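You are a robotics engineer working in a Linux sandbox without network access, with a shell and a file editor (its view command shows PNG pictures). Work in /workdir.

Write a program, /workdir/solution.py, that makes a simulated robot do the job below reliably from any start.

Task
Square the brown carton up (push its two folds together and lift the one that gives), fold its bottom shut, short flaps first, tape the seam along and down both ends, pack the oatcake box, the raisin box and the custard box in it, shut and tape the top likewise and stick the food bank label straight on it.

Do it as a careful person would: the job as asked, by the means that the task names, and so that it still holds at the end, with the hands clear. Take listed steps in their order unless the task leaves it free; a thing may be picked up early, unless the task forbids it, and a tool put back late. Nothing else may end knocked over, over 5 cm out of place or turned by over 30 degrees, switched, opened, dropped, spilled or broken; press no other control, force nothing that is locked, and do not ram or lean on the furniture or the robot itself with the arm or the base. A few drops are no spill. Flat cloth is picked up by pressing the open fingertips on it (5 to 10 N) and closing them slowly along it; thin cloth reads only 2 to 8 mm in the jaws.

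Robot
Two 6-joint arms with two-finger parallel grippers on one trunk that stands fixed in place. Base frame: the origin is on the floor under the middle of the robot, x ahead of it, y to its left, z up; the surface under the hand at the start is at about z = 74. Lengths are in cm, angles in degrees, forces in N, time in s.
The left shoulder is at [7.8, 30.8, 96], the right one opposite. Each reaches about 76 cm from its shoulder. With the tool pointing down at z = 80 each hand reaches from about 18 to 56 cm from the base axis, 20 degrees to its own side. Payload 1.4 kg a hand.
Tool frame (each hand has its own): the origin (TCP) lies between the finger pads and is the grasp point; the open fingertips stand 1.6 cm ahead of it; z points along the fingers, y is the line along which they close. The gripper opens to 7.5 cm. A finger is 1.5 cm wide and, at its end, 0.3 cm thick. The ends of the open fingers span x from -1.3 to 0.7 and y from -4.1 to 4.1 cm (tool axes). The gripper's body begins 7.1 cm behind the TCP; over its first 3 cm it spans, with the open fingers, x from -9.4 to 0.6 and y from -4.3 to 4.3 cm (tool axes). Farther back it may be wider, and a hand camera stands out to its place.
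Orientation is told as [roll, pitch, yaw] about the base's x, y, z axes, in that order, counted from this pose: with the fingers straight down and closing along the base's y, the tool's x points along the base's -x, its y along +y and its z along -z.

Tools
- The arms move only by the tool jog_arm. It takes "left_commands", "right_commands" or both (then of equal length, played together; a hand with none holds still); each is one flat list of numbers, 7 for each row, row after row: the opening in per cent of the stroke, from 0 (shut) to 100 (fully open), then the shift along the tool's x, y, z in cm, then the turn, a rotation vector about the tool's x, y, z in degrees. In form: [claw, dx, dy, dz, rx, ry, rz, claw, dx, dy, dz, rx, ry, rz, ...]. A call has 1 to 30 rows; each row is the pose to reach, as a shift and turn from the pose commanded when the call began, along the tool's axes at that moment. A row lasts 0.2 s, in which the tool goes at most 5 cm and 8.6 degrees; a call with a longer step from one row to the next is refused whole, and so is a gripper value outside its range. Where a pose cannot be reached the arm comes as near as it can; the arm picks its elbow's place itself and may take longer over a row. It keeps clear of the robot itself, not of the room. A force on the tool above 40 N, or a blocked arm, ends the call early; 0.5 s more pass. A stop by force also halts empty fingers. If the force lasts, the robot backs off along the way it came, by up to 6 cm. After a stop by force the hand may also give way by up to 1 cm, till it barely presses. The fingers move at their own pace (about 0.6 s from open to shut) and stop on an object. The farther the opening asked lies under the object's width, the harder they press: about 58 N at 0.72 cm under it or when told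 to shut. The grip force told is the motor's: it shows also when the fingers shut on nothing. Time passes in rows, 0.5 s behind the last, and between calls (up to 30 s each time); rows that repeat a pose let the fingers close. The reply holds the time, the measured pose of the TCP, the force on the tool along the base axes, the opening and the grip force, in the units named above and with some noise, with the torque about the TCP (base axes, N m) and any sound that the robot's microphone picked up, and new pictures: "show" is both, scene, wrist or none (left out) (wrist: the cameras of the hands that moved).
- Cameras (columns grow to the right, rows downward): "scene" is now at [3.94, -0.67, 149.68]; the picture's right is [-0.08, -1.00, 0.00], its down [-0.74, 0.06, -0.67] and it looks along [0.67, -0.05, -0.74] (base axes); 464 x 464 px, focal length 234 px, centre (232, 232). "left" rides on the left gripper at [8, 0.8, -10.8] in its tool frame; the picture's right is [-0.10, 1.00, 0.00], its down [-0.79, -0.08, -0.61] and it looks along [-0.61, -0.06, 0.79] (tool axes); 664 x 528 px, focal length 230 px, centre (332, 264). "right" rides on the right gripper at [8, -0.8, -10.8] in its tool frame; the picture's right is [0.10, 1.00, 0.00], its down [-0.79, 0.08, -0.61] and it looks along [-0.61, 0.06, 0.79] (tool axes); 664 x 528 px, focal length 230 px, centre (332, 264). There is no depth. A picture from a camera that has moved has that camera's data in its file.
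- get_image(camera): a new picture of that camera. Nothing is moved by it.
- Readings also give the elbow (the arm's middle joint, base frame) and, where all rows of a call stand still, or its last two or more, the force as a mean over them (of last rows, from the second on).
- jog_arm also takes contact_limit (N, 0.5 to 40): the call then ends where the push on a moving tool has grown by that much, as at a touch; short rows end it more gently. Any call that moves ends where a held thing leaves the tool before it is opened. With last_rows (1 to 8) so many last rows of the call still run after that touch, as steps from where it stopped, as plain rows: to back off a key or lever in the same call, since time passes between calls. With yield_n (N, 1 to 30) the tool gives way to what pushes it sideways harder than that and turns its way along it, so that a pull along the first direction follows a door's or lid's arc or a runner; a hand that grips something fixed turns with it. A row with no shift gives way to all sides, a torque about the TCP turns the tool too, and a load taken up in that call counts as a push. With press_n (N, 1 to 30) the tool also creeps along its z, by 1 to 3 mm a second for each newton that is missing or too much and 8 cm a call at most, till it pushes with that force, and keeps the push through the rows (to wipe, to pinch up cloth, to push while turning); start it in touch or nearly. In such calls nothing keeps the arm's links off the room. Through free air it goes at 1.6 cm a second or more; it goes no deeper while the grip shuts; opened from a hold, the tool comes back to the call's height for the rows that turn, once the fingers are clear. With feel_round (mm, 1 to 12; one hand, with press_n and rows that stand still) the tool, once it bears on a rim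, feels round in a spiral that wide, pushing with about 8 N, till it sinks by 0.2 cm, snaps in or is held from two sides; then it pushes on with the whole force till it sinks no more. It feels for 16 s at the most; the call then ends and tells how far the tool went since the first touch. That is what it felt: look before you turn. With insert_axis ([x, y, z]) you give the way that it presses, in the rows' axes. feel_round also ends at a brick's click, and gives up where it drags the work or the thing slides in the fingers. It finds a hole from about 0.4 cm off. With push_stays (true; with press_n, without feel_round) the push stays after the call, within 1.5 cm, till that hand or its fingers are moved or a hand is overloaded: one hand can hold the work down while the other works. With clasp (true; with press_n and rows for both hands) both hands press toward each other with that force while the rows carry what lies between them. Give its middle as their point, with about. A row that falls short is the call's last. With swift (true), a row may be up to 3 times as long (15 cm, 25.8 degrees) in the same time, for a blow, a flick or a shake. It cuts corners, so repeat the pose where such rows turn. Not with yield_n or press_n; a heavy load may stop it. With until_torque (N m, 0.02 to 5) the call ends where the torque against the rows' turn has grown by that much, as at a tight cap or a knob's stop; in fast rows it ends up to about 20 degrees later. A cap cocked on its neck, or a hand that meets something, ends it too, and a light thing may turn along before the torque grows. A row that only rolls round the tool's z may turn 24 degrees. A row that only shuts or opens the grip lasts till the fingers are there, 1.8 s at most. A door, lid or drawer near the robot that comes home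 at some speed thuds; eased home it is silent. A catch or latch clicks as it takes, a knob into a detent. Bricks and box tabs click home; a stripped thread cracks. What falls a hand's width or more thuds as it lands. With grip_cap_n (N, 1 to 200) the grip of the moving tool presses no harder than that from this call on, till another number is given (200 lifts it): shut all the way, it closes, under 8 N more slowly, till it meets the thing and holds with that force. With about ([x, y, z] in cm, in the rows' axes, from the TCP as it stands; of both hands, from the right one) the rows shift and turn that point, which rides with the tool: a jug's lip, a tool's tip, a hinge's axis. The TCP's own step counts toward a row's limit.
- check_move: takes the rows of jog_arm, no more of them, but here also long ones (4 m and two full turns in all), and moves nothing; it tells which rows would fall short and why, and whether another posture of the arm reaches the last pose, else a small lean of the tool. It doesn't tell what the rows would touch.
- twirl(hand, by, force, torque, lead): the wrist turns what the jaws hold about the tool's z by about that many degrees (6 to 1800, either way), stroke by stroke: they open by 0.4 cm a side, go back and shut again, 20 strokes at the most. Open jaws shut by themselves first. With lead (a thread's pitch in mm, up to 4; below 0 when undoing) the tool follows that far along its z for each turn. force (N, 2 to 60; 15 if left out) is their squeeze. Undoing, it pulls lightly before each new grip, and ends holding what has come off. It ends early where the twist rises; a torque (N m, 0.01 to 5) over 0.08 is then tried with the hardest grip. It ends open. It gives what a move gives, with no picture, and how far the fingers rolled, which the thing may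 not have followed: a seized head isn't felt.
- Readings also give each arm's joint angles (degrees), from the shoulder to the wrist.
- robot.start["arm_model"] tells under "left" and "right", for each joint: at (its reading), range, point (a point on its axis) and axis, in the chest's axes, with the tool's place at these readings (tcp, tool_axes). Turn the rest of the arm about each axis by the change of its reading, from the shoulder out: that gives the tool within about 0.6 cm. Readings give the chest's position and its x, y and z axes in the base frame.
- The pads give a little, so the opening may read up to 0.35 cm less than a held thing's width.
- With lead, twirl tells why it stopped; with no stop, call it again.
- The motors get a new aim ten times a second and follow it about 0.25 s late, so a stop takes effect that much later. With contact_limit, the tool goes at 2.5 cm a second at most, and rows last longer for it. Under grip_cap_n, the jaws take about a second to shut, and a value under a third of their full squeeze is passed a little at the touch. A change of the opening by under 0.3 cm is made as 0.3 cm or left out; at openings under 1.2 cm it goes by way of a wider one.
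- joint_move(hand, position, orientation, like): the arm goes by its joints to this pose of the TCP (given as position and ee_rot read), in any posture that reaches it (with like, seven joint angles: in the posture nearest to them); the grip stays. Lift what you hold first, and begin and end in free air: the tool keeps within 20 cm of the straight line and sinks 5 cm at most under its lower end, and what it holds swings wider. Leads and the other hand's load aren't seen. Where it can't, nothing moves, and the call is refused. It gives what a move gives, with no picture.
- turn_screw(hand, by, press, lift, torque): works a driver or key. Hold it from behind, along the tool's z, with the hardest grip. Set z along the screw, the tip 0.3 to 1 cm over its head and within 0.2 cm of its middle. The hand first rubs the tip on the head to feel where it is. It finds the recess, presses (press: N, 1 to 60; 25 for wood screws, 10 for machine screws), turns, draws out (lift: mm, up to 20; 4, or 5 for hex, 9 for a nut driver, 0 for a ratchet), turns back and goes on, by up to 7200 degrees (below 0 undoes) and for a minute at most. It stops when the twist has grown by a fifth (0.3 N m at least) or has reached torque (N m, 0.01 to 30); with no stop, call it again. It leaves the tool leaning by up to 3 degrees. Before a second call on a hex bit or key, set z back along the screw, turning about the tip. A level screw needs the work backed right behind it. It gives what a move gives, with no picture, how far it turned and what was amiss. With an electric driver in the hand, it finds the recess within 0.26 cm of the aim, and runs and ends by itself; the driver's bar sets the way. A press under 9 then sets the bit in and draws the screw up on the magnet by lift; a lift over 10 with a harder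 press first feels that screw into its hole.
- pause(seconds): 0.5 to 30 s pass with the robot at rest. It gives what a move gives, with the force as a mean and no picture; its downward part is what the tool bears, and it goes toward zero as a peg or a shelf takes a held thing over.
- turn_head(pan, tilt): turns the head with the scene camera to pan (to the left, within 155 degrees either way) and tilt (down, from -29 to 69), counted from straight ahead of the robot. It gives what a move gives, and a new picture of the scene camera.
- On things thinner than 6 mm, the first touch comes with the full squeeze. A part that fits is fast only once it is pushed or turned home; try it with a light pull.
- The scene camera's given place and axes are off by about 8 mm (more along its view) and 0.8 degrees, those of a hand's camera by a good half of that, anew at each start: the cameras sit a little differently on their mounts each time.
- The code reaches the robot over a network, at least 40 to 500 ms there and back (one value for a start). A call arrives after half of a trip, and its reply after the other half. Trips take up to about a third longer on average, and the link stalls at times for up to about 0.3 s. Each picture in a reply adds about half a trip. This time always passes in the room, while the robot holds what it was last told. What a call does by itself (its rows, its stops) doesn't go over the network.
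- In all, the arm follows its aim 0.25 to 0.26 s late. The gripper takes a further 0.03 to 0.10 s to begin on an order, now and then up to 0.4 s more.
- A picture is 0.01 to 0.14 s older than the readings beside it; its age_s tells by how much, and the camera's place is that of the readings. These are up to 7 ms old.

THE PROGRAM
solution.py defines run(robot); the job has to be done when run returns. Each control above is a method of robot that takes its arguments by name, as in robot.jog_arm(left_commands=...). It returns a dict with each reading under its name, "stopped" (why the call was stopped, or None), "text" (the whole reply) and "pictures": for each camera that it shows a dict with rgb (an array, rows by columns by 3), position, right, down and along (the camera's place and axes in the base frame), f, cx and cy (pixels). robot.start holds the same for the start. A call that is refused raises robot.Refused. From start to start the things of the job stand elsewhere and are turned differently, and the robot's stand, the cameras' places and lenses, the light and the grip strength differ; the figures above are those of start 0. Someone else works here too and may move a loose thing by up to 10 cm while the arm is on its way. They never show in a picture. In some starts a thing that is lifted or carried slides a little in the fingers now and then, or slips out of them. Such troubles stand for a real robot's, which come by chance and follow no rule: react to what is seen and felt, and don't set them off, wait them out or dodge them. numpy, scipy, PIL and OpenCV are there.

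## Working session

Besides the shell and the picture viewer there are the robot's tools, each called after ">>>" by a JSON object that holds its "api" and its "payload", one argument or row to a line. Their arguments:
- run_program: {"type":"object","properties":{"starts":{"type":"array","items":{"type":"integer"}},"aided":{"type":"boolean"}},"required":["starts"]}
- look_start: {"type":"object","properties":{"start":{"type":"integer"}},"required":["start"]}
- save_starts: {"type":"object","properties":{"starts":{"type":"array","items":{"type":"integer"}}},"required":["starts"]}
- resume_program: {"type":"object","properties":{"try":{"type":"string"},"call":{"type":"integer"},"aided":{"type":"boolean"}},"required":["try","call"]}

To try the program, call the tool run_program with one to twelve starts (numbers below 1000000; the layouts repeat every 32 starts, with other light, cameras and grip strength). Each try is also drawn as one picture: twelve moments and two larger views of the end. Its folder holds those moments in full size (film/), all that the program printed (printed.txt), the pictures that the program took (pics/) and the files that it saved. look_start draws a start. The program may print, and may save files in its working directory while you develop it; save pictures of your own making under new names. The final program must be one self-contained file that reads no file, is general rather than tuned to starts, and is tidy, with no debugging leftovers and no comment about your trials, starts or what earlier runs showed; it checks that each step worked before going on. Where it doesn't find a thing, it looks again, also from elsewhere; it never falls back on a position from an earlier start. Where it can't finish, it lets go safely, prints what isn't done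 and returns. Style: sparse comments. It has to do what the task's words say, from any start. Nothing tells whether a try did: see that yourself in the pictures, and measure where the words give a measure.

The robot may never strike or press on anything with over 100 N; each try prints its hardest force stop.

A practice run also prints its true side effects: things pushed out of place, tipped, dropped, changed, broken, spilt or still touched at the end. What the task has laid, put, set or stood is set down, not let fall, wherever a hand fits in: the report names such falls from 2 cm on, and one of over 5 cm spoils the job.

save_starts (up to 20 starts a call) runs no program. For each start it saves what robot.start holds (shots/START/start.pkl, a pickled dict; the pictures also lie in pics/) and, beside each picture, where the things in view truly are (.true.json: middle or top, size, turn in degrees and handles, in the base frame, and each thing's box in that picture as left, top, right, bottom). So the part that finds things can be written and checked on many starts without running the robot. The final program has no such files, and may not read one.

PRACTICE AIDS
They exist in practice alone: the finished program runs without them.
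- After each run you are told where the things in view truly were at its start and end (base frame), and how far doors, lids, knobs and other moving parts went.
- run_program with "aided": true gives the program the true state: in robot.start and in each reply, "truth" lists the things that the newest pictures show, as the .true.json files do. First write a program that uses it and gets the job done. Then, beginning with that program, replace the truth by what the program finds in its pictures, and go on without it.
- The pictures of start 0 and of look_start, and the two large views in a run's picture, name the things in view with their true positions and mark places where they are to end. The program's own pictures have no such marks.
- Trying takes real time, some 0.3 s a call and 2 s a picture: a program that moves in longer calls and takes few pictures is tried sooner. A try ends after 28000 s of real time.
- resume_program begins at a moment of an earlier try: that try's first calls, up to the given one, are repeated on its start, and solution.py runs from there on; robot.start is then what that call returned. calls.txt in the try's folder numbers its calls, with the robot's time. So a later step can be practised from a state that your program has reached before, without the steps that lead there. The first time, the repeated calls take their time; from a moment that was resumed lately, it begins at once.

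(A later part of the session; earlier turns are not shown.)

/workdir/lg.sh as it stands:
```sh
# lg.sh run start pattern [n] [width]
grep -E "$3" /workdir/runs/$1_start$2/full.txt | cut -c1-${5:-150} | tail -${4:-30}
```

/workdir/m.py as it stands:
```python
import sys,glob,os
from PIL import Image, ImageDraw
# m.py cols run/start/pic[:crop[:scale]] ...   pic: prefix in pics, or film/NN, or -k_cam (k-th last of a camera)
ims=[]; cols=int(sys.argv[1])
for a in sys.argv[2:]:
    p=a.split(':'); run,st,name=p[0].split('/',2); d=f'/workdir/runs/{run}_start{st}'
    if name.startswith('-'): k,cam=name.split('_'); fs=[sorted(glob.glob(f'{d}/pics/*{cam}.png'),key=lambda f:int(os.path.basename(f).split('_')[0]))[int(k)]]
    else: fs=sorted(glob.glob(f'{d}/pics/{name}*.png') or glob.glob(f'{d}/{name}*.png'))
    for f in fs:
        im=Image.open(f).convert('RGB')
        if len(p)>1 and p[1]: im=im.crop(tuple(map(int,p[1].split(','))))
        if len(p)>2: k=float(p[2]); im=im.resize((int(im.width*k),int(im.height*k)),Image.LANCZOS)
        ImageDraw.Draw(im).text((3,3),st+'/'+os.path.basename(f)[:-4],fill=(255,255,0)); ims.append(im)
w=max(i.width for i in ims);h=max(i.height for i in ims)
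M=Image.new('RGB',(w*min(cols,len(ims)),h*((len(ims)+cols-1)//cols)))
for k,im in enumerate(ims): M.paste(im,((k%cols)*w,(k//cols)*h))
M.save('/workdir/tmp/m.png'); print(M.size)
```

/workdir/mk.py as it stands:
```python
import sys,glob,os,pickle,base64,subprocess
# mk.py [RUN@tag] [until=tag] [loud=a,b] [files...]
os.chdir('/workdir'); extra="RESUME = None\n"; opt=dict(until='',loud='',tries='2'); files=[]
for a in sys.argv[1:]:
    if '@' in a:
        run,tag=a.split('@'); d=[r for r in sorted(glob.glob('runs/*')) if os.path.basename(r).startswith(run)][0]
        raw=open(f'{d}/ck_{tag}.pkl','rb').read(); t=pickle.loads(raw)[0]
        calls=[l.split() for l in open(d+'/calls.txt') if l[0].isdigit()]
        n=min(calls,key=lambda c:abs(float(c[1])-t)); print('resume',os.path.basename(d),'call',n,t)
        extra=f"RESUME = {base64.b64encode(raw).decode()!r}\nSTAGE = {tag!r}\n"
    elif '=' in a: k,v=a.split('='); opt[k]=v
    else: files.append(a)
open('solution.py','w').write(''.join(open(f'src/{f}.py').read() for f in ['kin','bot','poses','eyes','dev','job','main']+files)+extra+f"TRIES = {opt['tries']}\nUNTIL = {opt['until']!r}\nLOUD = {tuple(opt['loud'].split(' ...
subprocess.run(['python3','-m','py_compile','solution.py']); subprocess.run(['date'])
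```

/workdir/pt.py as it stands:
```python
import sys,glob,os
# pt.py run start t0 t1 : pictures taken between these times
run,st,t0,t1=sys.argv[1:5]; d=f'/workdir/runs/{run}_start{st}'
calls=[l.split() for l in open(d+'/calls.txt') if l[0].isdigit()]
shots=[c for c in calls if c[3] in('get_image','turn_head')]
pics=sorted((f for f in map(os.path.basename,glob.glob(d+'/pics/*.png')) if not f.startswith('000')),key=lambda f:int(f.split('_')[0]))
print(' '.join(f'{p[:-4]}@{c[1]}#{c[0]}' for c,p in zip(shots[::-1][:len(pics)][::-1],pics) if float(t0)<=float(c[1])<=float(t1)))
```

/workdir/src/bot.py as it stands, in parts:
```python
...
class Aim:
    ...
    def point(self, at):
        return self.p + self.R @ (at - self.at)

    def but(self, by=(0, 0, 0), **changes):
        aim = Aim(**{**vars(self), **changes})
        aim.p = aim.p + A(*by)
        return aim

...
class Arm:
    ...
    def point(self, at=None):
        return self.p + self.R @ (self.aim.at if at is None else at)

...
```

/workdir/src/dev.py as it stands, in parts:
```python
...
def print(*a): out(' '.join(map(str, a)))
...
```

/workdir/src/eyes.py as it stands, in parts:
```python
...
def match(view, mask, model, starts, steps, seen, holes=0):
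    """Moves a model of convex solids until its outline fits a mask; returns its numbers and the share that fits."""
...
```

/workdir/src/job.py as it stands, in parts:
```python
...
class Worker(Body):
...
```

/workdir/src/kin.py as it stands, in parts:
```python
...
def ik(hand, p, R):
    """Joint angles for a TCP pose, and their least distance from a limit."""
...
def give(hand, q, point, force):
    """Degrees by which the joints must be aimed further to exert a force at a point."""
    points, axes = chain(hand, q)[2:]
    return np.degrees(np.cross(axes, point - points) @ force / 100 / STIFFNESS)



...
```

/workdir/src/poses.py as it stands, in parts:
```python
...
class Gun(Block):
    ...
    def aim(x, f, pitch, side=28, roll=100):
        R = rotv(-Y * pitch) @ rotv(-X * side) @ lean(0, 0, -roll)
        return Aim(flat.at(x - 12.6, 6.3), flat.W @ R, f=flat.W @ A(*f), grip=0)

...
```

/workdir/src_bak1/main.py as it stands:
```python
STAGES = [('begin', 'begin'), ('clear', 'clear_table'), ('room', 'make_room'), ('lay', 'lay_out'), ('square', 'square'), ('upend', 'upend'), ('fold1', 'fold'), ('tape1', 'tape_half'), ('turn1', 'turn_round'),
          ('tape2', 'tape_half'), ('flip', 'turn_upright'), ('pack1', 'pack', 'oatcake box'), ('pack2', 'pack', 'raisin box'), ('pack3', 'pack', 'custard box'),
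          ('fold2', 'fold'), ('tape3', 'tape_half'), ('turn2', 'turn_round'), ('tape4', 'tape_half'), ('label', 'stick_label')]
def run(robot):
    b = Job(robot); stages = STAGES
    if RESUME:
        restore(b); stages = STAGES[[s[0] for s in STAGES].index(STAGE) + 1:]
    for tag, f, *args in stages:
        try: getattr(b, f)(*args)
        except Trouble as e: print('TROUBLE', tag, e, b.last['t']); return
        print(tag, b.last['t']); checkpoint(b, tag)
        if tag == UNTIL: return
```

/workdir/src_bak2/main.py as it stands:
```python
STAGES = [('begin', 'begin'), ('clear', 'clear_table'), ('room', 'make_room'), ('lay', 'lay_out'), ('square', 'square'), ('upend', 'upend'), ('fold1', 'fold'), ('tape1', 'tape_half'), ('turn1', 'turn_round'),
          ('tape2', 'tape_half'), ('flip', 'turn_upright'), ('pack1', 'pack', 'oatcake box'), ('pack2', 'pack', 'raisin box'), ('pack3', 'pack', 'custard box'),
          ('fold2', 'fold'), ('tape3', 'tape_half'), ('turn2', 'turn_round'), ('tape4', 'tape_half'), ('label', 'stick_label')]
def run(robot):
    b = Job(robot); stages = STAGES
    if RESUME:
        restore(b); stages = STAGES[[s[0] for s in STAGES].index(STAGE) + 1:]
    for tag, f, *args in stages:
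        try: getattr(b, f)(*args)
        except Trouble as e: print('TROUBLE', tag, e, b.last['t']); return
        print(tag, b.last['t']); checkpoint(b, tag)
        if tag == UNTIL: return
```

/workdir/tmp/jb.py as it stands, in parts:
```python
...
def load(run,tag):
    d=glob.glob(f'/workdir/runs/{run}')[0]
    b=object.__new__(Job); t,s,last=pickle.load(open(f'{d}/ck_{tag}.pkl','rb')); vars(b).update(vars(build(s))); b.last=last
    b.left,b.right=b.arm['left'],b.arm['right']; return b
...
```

View /workdir/tmp/m.png

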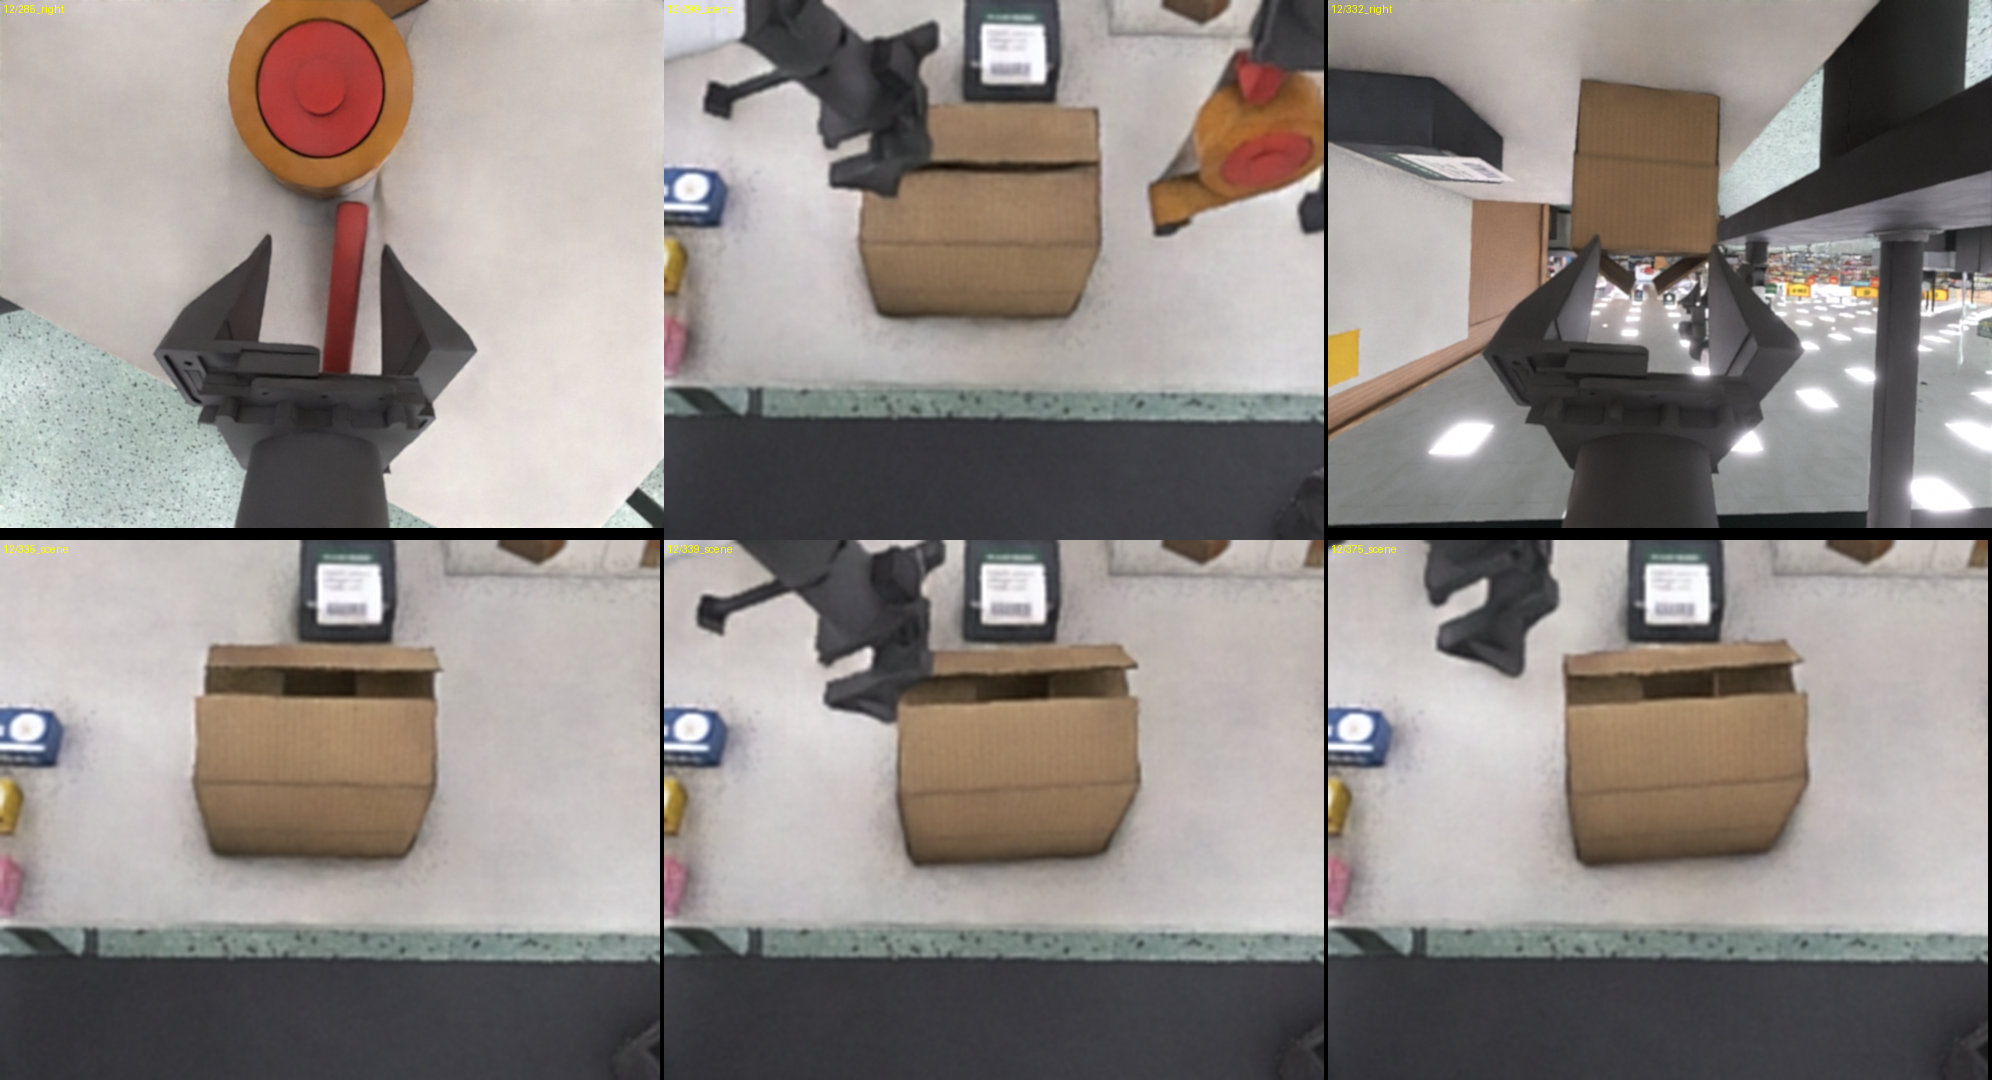

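```bash
cd /workdir && cat > tmp/tapes.py <<'E'
import re,glob,sys,os
for d in sorted(sum((glob.glob(f'/workdir/runs/{r}_*') for r in sys.argv[1:]),[])):
    o=None
    for l in open(d+'/full.txt'):
        if l.startswith('[gunup'): g=re.search(r'y(-?\d+) t(\d+)',l); g=g and g[2]
        if l.startswith('[held'): held=' '.join(re.findall(r'[bf][bt]f=[78]\d|lw=\d+',l))
        if l.startswith('[roller'): o=os.path.basename(d).replace('_start','/')+' '+re.match(r'\[roller (t\d+\] (\[.*?\]|False))',l)[1].replace(' 0. ]',']'); R=[]; snd=''
        elif o and l.startswith('[roll '): R.append([float(v) for v in re.search(r'\[([^\[\]]*)\] Le',l)[1].split()]); snd+='.'
        elif o and 'heard' in l: snd+=''.join(w[0].upper() for w in l.split('heard:')[1].replace(',',' ').split())
        elif o and l.startswith('[gundown'): snd+='|'
        elif o and l.startswith('[taped'):
            if len(R)>4: print(o,'wall',R[1][1],R[3][1],R[4][1],'ride',R[-2][2],R[-1][2],snd,held,'=>',*l.split()[2:4])
            o=None
E
python3 tmp/tapes.py 119
```

```text
119/1 t429] [0.6 -0.3] wall -12.7 -11.8 -11.9 ride 1.5 1.7 ....R.R....R..RRR.S| fbf=87 lw=89 => 1.00 5.60
119/1 t594] [1.4 -0.5] wall -12.9 -12.0 -12.0 ride 1.4 1.6 ....R....R..RRR.S| lw=89 => 1.00 5.60
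119/1 t998] [1.1 -0.6] wall -13.0 -12.1 -12.1 ride 1.1 1.3 ..R..SRR.....R.R.RR.S| ftf=87 lw=89 => 1.00 5.40
119/1 t1159] [1.8 -0.5] wall -13.0 -12.2 -12.2 ride 1.2 1.4 ..R..SRR.....R..RRR.S| lw=89 => 1.00 5.40
119/12 t479] [-2.4 -0.9] wall -12.0 -11.0 -11.0 ride 3.0 3.0 ..............R..S.|R bbf=79 lw=87 => 0.00 0.00
119/17 t475] [-2.1 -1.7] wall -12.4 -11.4 -11.4 ride 1.8 1.7 ....R......R..RR.RRS| fbf=86 lw=87 => 1.00 5.60
119/17 t630] [-0.5 -1.8] wall -12.5 -11.8 -11.7 ride 1.8 1.8 ....R.....R..RR.S| lw=87 => 1.00 5.80
119/17 t990] [-0.6 -1.7] wall -12.1 -11.4 -11.4 ride 1.7 1.6 ..R..SR.....R..RRR.S| ftf=85 lw=87 => 1.00 6.80
119/17 t1278] [-1.2 -1.7] wall -12.1 -11.4 -11.4 ride 1.7 1.7 ..R..RSR.....R..S.| lw=87 => 0.40 6.80
119/17 t1364] [-1.8 -1.8] wall -12.2 -11.4 -11.5 ride 1.5 1.4 ..R..SRR...R.R..RRR.RS| lw=87 => 1.00 6.80
119/2 t399] [0.1 -0.2] wall -12.9 -12.1 -12.1 ride 1.5 1.8 ....R.......R..RRR.S| bbf=84 lw=87 => 1.00 6.00
119/2 t553] [0.3 -0.3] wall -13.1 -12.2 -12.3 ride 1.5 1.8 ....R...R...RR.S| lw=88 => 1.00 5.80
119/2 t901] [0.4 -0.3] wall -12.8 -11.9 -12.0 ride 1.1 1.3 ..R..SRR....R..RRR.S| btf=84 lw=87 => 1.00 5.80
119/2 t1065] [0.2 -0.3] wall -12.8 -12.1 -12.1 ride 1.2 1.5 ..R..SRR.....R..RRR.S| btf=89 lw=87 => 1.00 5.80
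119/20 t412] [1.4 1.] wall -13.5 -12.4 -12.4 ride 0.5 0.7 ....R....R..RRR.S| bbf=87 lw=88 => 1.00 6.00
119/20 t569] [1.8 1.] wall -13.4 -12.4 -12.4 ride 0.5 0.7 ....R..R..R..RRR.S| lw=88 => 1.00 6.00
119/20 t933] [1.3 1.] wall -13.1 -12.1 -12.1 ride 0.3 0.5 ..RSR..R....R..RRR.S| btf=86 lw=88 => 1.00 5.80
119/20 t1105] [1.8 0.9] wall -13.5 -12.4 -12.5 ride 0.1 0.3 ..RSR..R..R....RRR.S| lw=88 => 1.00 6.20
119/22 t812] [-2. -1.1] wall -12.7 -11.7 -11.7 ride 1.6 1.5 ....R.......R..RRR.S| bbf=83 lw=87 => 1.00 5.40
119/22 t985] [-1.8 -1.1] wall -12.8 -11.8 -11.8 ride 1.6 1.5 ....R.....R..RS.| lw=87 => 0.65 5.40
119/22 t1124] [-2.1 -1.1] wall -12.3 -11.5 -11.5 ride 1.6 1.5 ....R.....R..RS.| lw=87 => 0.60 5.20
119/22 t1219] [-1.8 -1.4] wall -12.6 -11.9 -11.9 ride 1.4 0.9 ....R....R.R.R.S.| lw=87 => 0.55 5.40
119/25 t493] [-1.2 0.3] wall -12.7 -11.7 -11.7 ride 2.0 2.0 ....R.......R..SR.S| bbf=86 lw=87 => 0.00 6.00
119/25 t604] [-1.  0.3] wall -12.4 -11.5 -11.5 ride 1.9 2.0 ....R....R..RRR.S| lw=88 => 1.00 6.00
119/25 t783] [-1.3 0.3] wall -12.5 -11.5 -11.5 ride 2.0 2.0 ....R..R...R..RRR.S| lw=88 => 1.00 6.00
119/25 t1218] [-1.  0.1] wall -12.3 -11.4 -11.3 ride 1.7 1.7 ..R..RSR.....R..RRR.S| btf=86 lw=88 => 1.00 5.60
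119/25 t1420] [-1.1 0.1] wall -12.5 -11.6 -11.5 ride 1.5 1.6 ..R..SRR....R..RRR.S| lw=87 => 1.00 5.60
119/26 t616] [-0.2 -0.8] wall -13.3 -12.4 -12.3 ride 0.8 0.9 ....R.....R..RRR.S| fbf=85 lw=87 => 1.00 6.00
119/26 t776] [-0.9 -0.5] wall -12.9 -11.9 -11.7 ride 1.0 1.1 ....RR...R....RRR.S| lw=87 => 1.00 5.80
119/26 t1300] [-0.1 -0.8] wall -13.2 -12.1 -12.1 ride 0.5 0.6 ..RSR..R......R..RRR.S| ftf=82 lw=87 => 1.00 6.80
119/26 t1463] [-0.6 -0.8] wall -13.2 -12.3 -12.3 ride 0.4 0.5 ..R.SR.R.....R..RRR.S| lw=87 => 1.00 6.80
119/30 t397] [-0.9 -1.4] wall -13.0 -12.1 -12.2 ride 1.1 1.1 ....R.......R..RRR.S| bbf=81 lw=88 => 1.00 5.80
119/30 t549] [-1.2 -1.4] wall -13.0 -12.2 -12.3 ride 1.1 1.1 ....R..R..R.R..RRR.S| lw=88 => 1.00 5.80
119/9 t429] [0.1 1.2] wall -12.9 -12.2 -12.2 ride 1.5 1.6 ....R........R..RRR.S| bbf=81 lw=87 => 1.00 5.80
119/9 t600] [-0.6 1.5] wall -12.7 -11.8 -11.8 ride 1.5 1.6 ....R.....R..RRR.S| lw=88 => 1.00 5.80
119/9 t1005] [-0.5 1.5] wall -12.5 -11.8 -11.8 ride 1.1 1.2 ..R..SRR.....R..RRR.S| btf=83 lw=87 => 1.00 5.80
119/9 t1184] [-0.7 1.6] wall -12.6 -11.7 -11.7 ride 1.3 1.4 ..R..SR.R....R..RRR.S| lw=87 => 1.00 5.60
```

```bash
cd /workdir && for a in "22 t8[23]" "22 t(99|100|101)" "22 t11[45]" "17 t(129|130)" "25 t5[12]"; do set -- $a; echo $a; ./lg.sh 119 $1 "roll $2" 4 125; done; python3 pt.py 119 22 840 870;python3 pt.py 119 22 980 1050;python3 pt.py 119 22 1170 1280; python3 pt.py 119 17 1320 1340; python3 pt.py 119 25 490 560
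```

```text
22 t8[23]
[roll t831] -12.70 1.90 2.50 0 [0.8 -10.2  2.6] Le[0.4 0.1 -0.4] Re[0.4 2.6 0.7] bbf=84 btf=6 lbf=94 lw=87 rbf=97
[roll t833] -9.90 2.30 0 -2 [0.4 -9.4 2.4] Le[0.4 0.2 -0.4] Re[0. 0.5 0. ] bbf=84 btf=6 lbf=94 lw=88 rbf=97
[roll t834] -10.30 2.30 0 -7.50 [-0.1 -10.2  1.6] Le[0.3 0.2 -0.4] Re[-0.4 0.2 -0.6] btf=5 ftf=2 lbf=94 lw=88 rbf=97
[roll t836] -10.30 1.50 0 -7.50 [-0. -10.2  1.6] Le[0.3 0.2 -0.4] Re[-0.4 0.1 0. ] btf=5 ftf=2 lbf=94 lw=88 rbf=97
22 t(99|100|101)
[roll t1003] -10.00 2.00 0 -2 [-0.2 -9.6 1.7] Le[-0.5 0.3 -0.5] Re[-0.2 0.4 -0.2] btf=8 ftf=-2 lbf=94 lw=87
[roll t1004] -10.40 1.60 0 -7.50 [-0.3 -10.  1.6] Le[-0.5 0.3 -0.5] Re[-0.2 0.4 -0. ] btf=8 ftf=-2 lbf=94 lw=87
[roll t1005] -10.40 1.50 0 -7.50 [-0.2 -10.  1.6] Le[-0.5 0.3 -0.5] Re[-0.2 0.4 0.1] btf=8 ftf=-2 lbf=94 lw=87
[roll t1010] 1.60 1.80 0.90 -7.50 [-0.3 2.1 1.5] Le[-0.5 0.3 -0.5] Re[-0.2 0.5 -0.3] btf=8 ftf=-2 lbf=94 lw=87
22 t11[45]
[roll t1142] -9.50 2.20 0 -2 [-0.5 -9.3 1.7] Le[-0.4 0.5 -0.5] Re[-0.4 0.1 -0.4] btf=7 ftf=-2 lbf=94 lw=87
[roll t1143] -9.90 1.60 0 -7.50 [-0.3 -9.7 1.6] Le[-0.4 0.5 -0.5] Re[-0.3 0.1 -0. ] btf=7 ftf=-2 lbf=94 lw=87
[roll t1144] -9.90 1.50 0 -7.50 [-0.2 -9.6 1.6] Le[-0.4 0.5 -0.5] Re[-0.1 0.2 0.1] btf=7 ftf=-2 lbf=94 lw=87
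[roll t1149] 2.10 1.80 0.90 -7.50 [-0.1 2.5 1.5] Le[-0.4 0.4 -0.5] Re[-0.1 0.4 -0.3] btf=7 ftf=-2 lbf=94 lw=87
17 t(129|130)
[roll t1294] -9.30 2.00 0 -2 [-0.2 -8.7 1.9] Le[-0.2 0.5 -0.1] Re[-0.1 0.6 -0.1] lw=87 rtf=98
[roll t1295] -9.70 1.80 0 -7.50 [-0.3 -9.1 1.7] Le[-0.2 0.5 -0.1] Re[-0.2 0.6 -0. ] lw=87 rtf=98
[roll t1296] -9.70 1.60 0 -7.50 [0.1 -9.1 1.7] Le[-0.2 0.5 -0.1] Re[0.2 0.6 0.1] lw=87 rtf=98
[roll t1300] 2.30 1.90 0.90 -7.50 [0.1 3.1 1.7] Le[-0.2 0.5 -0.1] Re[0.2 0.8 -0.3] lw=87 rtf=98
25 t5[12]
[roll t515] -9.90 2.40 0 -2 [0.6 -9.3 2.5] Le[0.3 0.1 0.4] Re[0.2 0.6 0.2] bbf=87 ftf=2 lbf=99 lw=88 rbf=98
[roll t517] -10.30 2.40 0 -7.50 [-0.2 -10.2  2. ] Le[0.1 0. 0.3] Re[-0.6 0.1 -0.5] ftf=3 lbf=99 lw=88 rbf=98
[roll t518] -10.30 1.90 0 -7.50 [0.1 -10.1  2. ] Le[0.1 0. 0.3] Re[-0.3 0.2 0.1] ftf=3 lbf=99 lw=88 rbf=98
[roll t522] 1.70 2.20 0.90 -7.50 [-0.5 2.3 2. ] Le[-0.1 -0.  0.3] Re[-0.2 0.6 -0.1] ftf=4 lbf=99 lw=88 rbf=98

550_scene@985.2#513 576_right@1041.8#538 578_scene@1047.3#540 579_scene@1048.2#541 580_scene@1048.9#542
641_right@1178.4#603 643_scene@1183.9#605 644_scene@1185.0#606 645_scene@1185.8#607 647_scene@1191.7#609 652_right@1200.2#614 662_scene@1218.9#624 687_right@1273.6#649 689_scene@1279.1#651 690_scene@1280.0#652
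778_right@1326.7#742 780_scene@1332.0#744 781_scene@1332.5#745 782_scene@1332.9#746 784_scene@1338.3#748
270_scene@493.4#236 300_right@555.6#264
```

```bash
cd /workdir && python3 m.py 3 119/22/550:130,120,350,300:3 119/22/578:130,120,350,300:3 119/22/689:130,120,350,300:3 119/17/780:130,120,350,300:3 119/25/270:130,120,350,300:3 119/25/302:130,120,350,300:3
```

```text
(1980, 1080)
```

View /workdir/tmp/m.png

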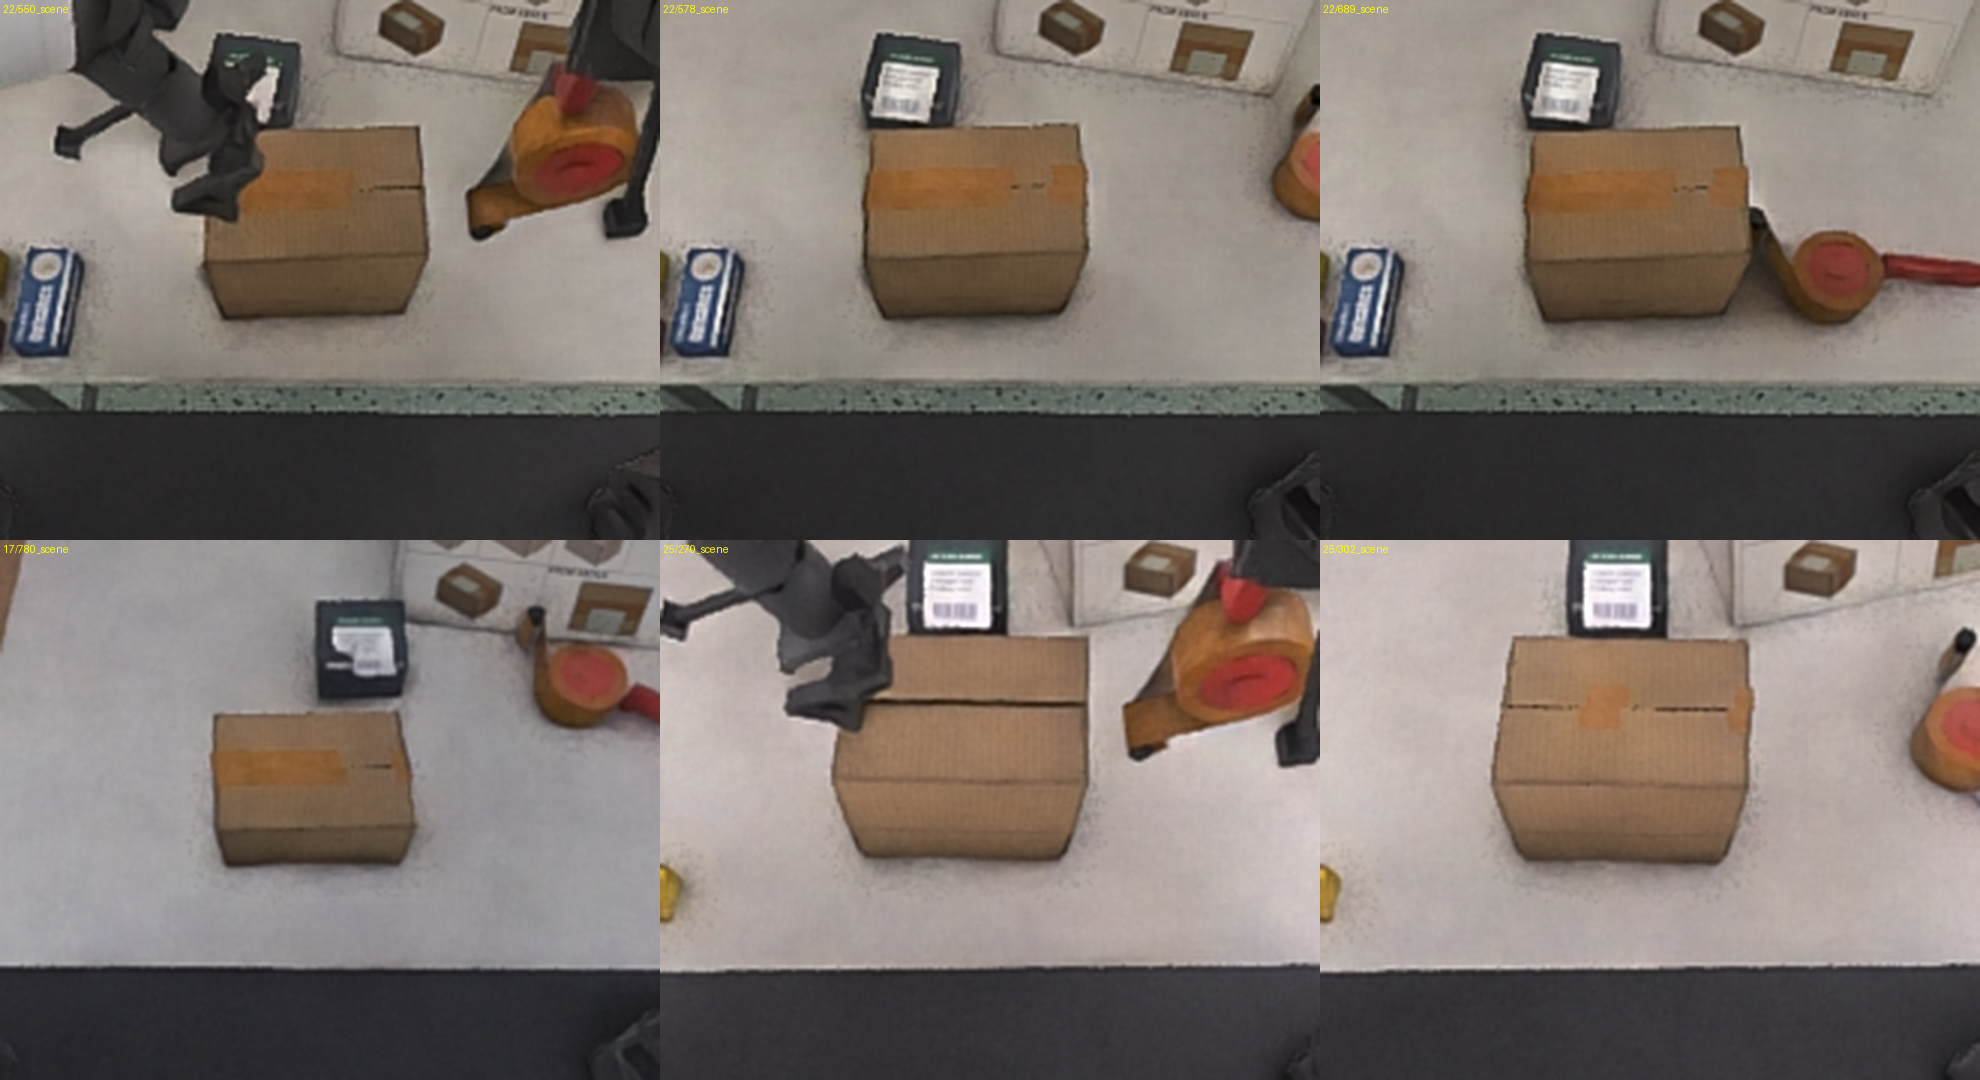

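```bash
cd /workdir && cat > src/x1.py <<'E'

import inspect
_go = Worker.go
def go(self, left=None, right=None, **o):
    if isinstance(right, Aim) and self.right.held is not None and right.f[2] < -5 and right.p[1] > self.right.aim.p[1] + 6:
        a = self.right.aim
        for t in np.linspace(0, 1, 7)[1:]:
            _go(self, left, right.but(p=a.p + (right.p - a.p) * t), **o)
            arm = self.right; q = ik('right', arm.p, arm.R)[0]
            print('seg', arm.point(), 'F', arm.force, 'T', self.last['right_wrist_torque'], 'dq', ik('right', *arm.sent)[0] - q, 'q', q, 'give', give('right', q, right.p, right.f), give('right', q, right.point(arm.load[1]), Z * arm.load[0]), arm.play, arm.trim, arm.width)
    else: _go(self, left, right, **o)
Worker.go = go
E
python3 mk.py 119_start22@tape1 until=tape2 tries=1 loud=roller,taped x1
```

```text
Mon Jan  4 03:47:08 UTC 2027
resume 119_start22 call ['459', '876.6', 's', 'jog_arm'] 876.6
```

```bash
cd /workdir && ls && wc -l src/*.py && cat src/x1.py && cat src/main.py && cat mk.py
```

```text
__pycache__
dry.py
dry2.py
ed.py
lg.sh
m.py
mk.py
mk.sh
old
pics
pt.py
runs
shots
solution.py
src
src_bak1
src_bak108
src_bak2
src_bak3
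start0
tmp
v.py
   240 src/bot.py
    54 src/dev.py
   388 src/eyes.py
    67 src/fake.py
   902 src/job.py
   173 src/kin.py
    12 src/main.py
   187 src/poses.py
    12 src/x1.py
     1 src/x2.py
  2036 total

import inspect
_go = Worker.go
def go(self, left=None, right=None, **o):
    if isinstance(right, Aim) and self.right.held is not None and right.f[2] < -5 and right.p[1] > self.right.aim.p[1] + 6:
        a = self.right.aim
        for t in np.linspace(0, 1, 7)[1:]:
            _go(self, left, right.but(p=a.p + (right.p - a.p) * t), **o)
            arm = self.right; q = ik('right', arm.p, arm.R)[0]
            print('seg', arm.point(), 'F', arm.force, 'T', self.last['right_wrist_torque'], 'dq', ik('right', *arm.sent)[0] - q, 'q', q, 'give', give('right', q, right.p, right.f), give('right', q, right.point(arm.load[1]), Z * arm.load[0]), arm.play, arm.trim, arm.width)
    else: _go(self, left, right, **o)
Worker.go = go

TAGS = 'begin clear room square upend short1 long1 tape1 tape2 topple upright pack1 pack2 pack3 short2 long2 tape3 tape4 label smooth stow'.split()
def run(robot):
    b = restore(robot) if RESUME else Job(robot); stages = list(zip(TAGS, b.plan()))
    if RESUME: stages = stages[TAGS.index(STAGE) + 1:]
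    for tag, (_, f, *args) in stages:
        try: b.attempt(f, *args, tries=TRIES)
        except Trouble as e: print('TROUBLE', tag, e, b.last['t']); break
        out(f"== {tag} {b.last['t']}", False); checkpoint(b, tag)
        if tag == UNTIL: break
    print('END', tag, b.last['t'])
    robot.get_image(camera='scene'); robot.turn_head(pan=150, tilt=-20)
import sys,glob,os,pickle,base64,subprocess
# mk.py [RUN@tag] [until=tag] [loud=a,b] [files...]
os.chdir('/workdir'); extra="RESUME = None\n"; opt=dict(until='',loud='',tries='2'); files=[]
for a in sys.argv[1:]:
    if '@' in a:
        run,tag=a.split('@'); d=[r for r in sorted(glob.glob('runs/*')) if os.path.basename(r).startswith(run)][0]
        raw=open(f'{d}/ck_{tag}.pkl','rb').read(); t=pickle.loads(raw)[0]
        calls=[l.split() for l in open(d+'/calls.txt') if l[0].isdigit()]
        n=min(calls,key=lambda c:abs(float(c[1])-t)); print('resume',os.path.basename(d),'call',n,t)
        extra=f"RESUME = {base64.b64encode(raw).decode()!r}\nSTAGE = {tag!r}\n"
    elif '=' in a: k,v=a.split('='); opt[k]=v
    else: files.append(a)
open('solution.py','w').write(''.join(open(f'src/{f}.py').read() for f in ['kin','bot','poses','eyes','dev','job','main']+files)+extra+f"TRIES = {opt['tries']}\nUNTIL = {opt['until']!r}\nLOUD = {tuple(opt['loud'].split(','))!r}\n")
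subprocess.run(['python3','-m','py_compile','solution.py']); subprocess.run(['date'])
```

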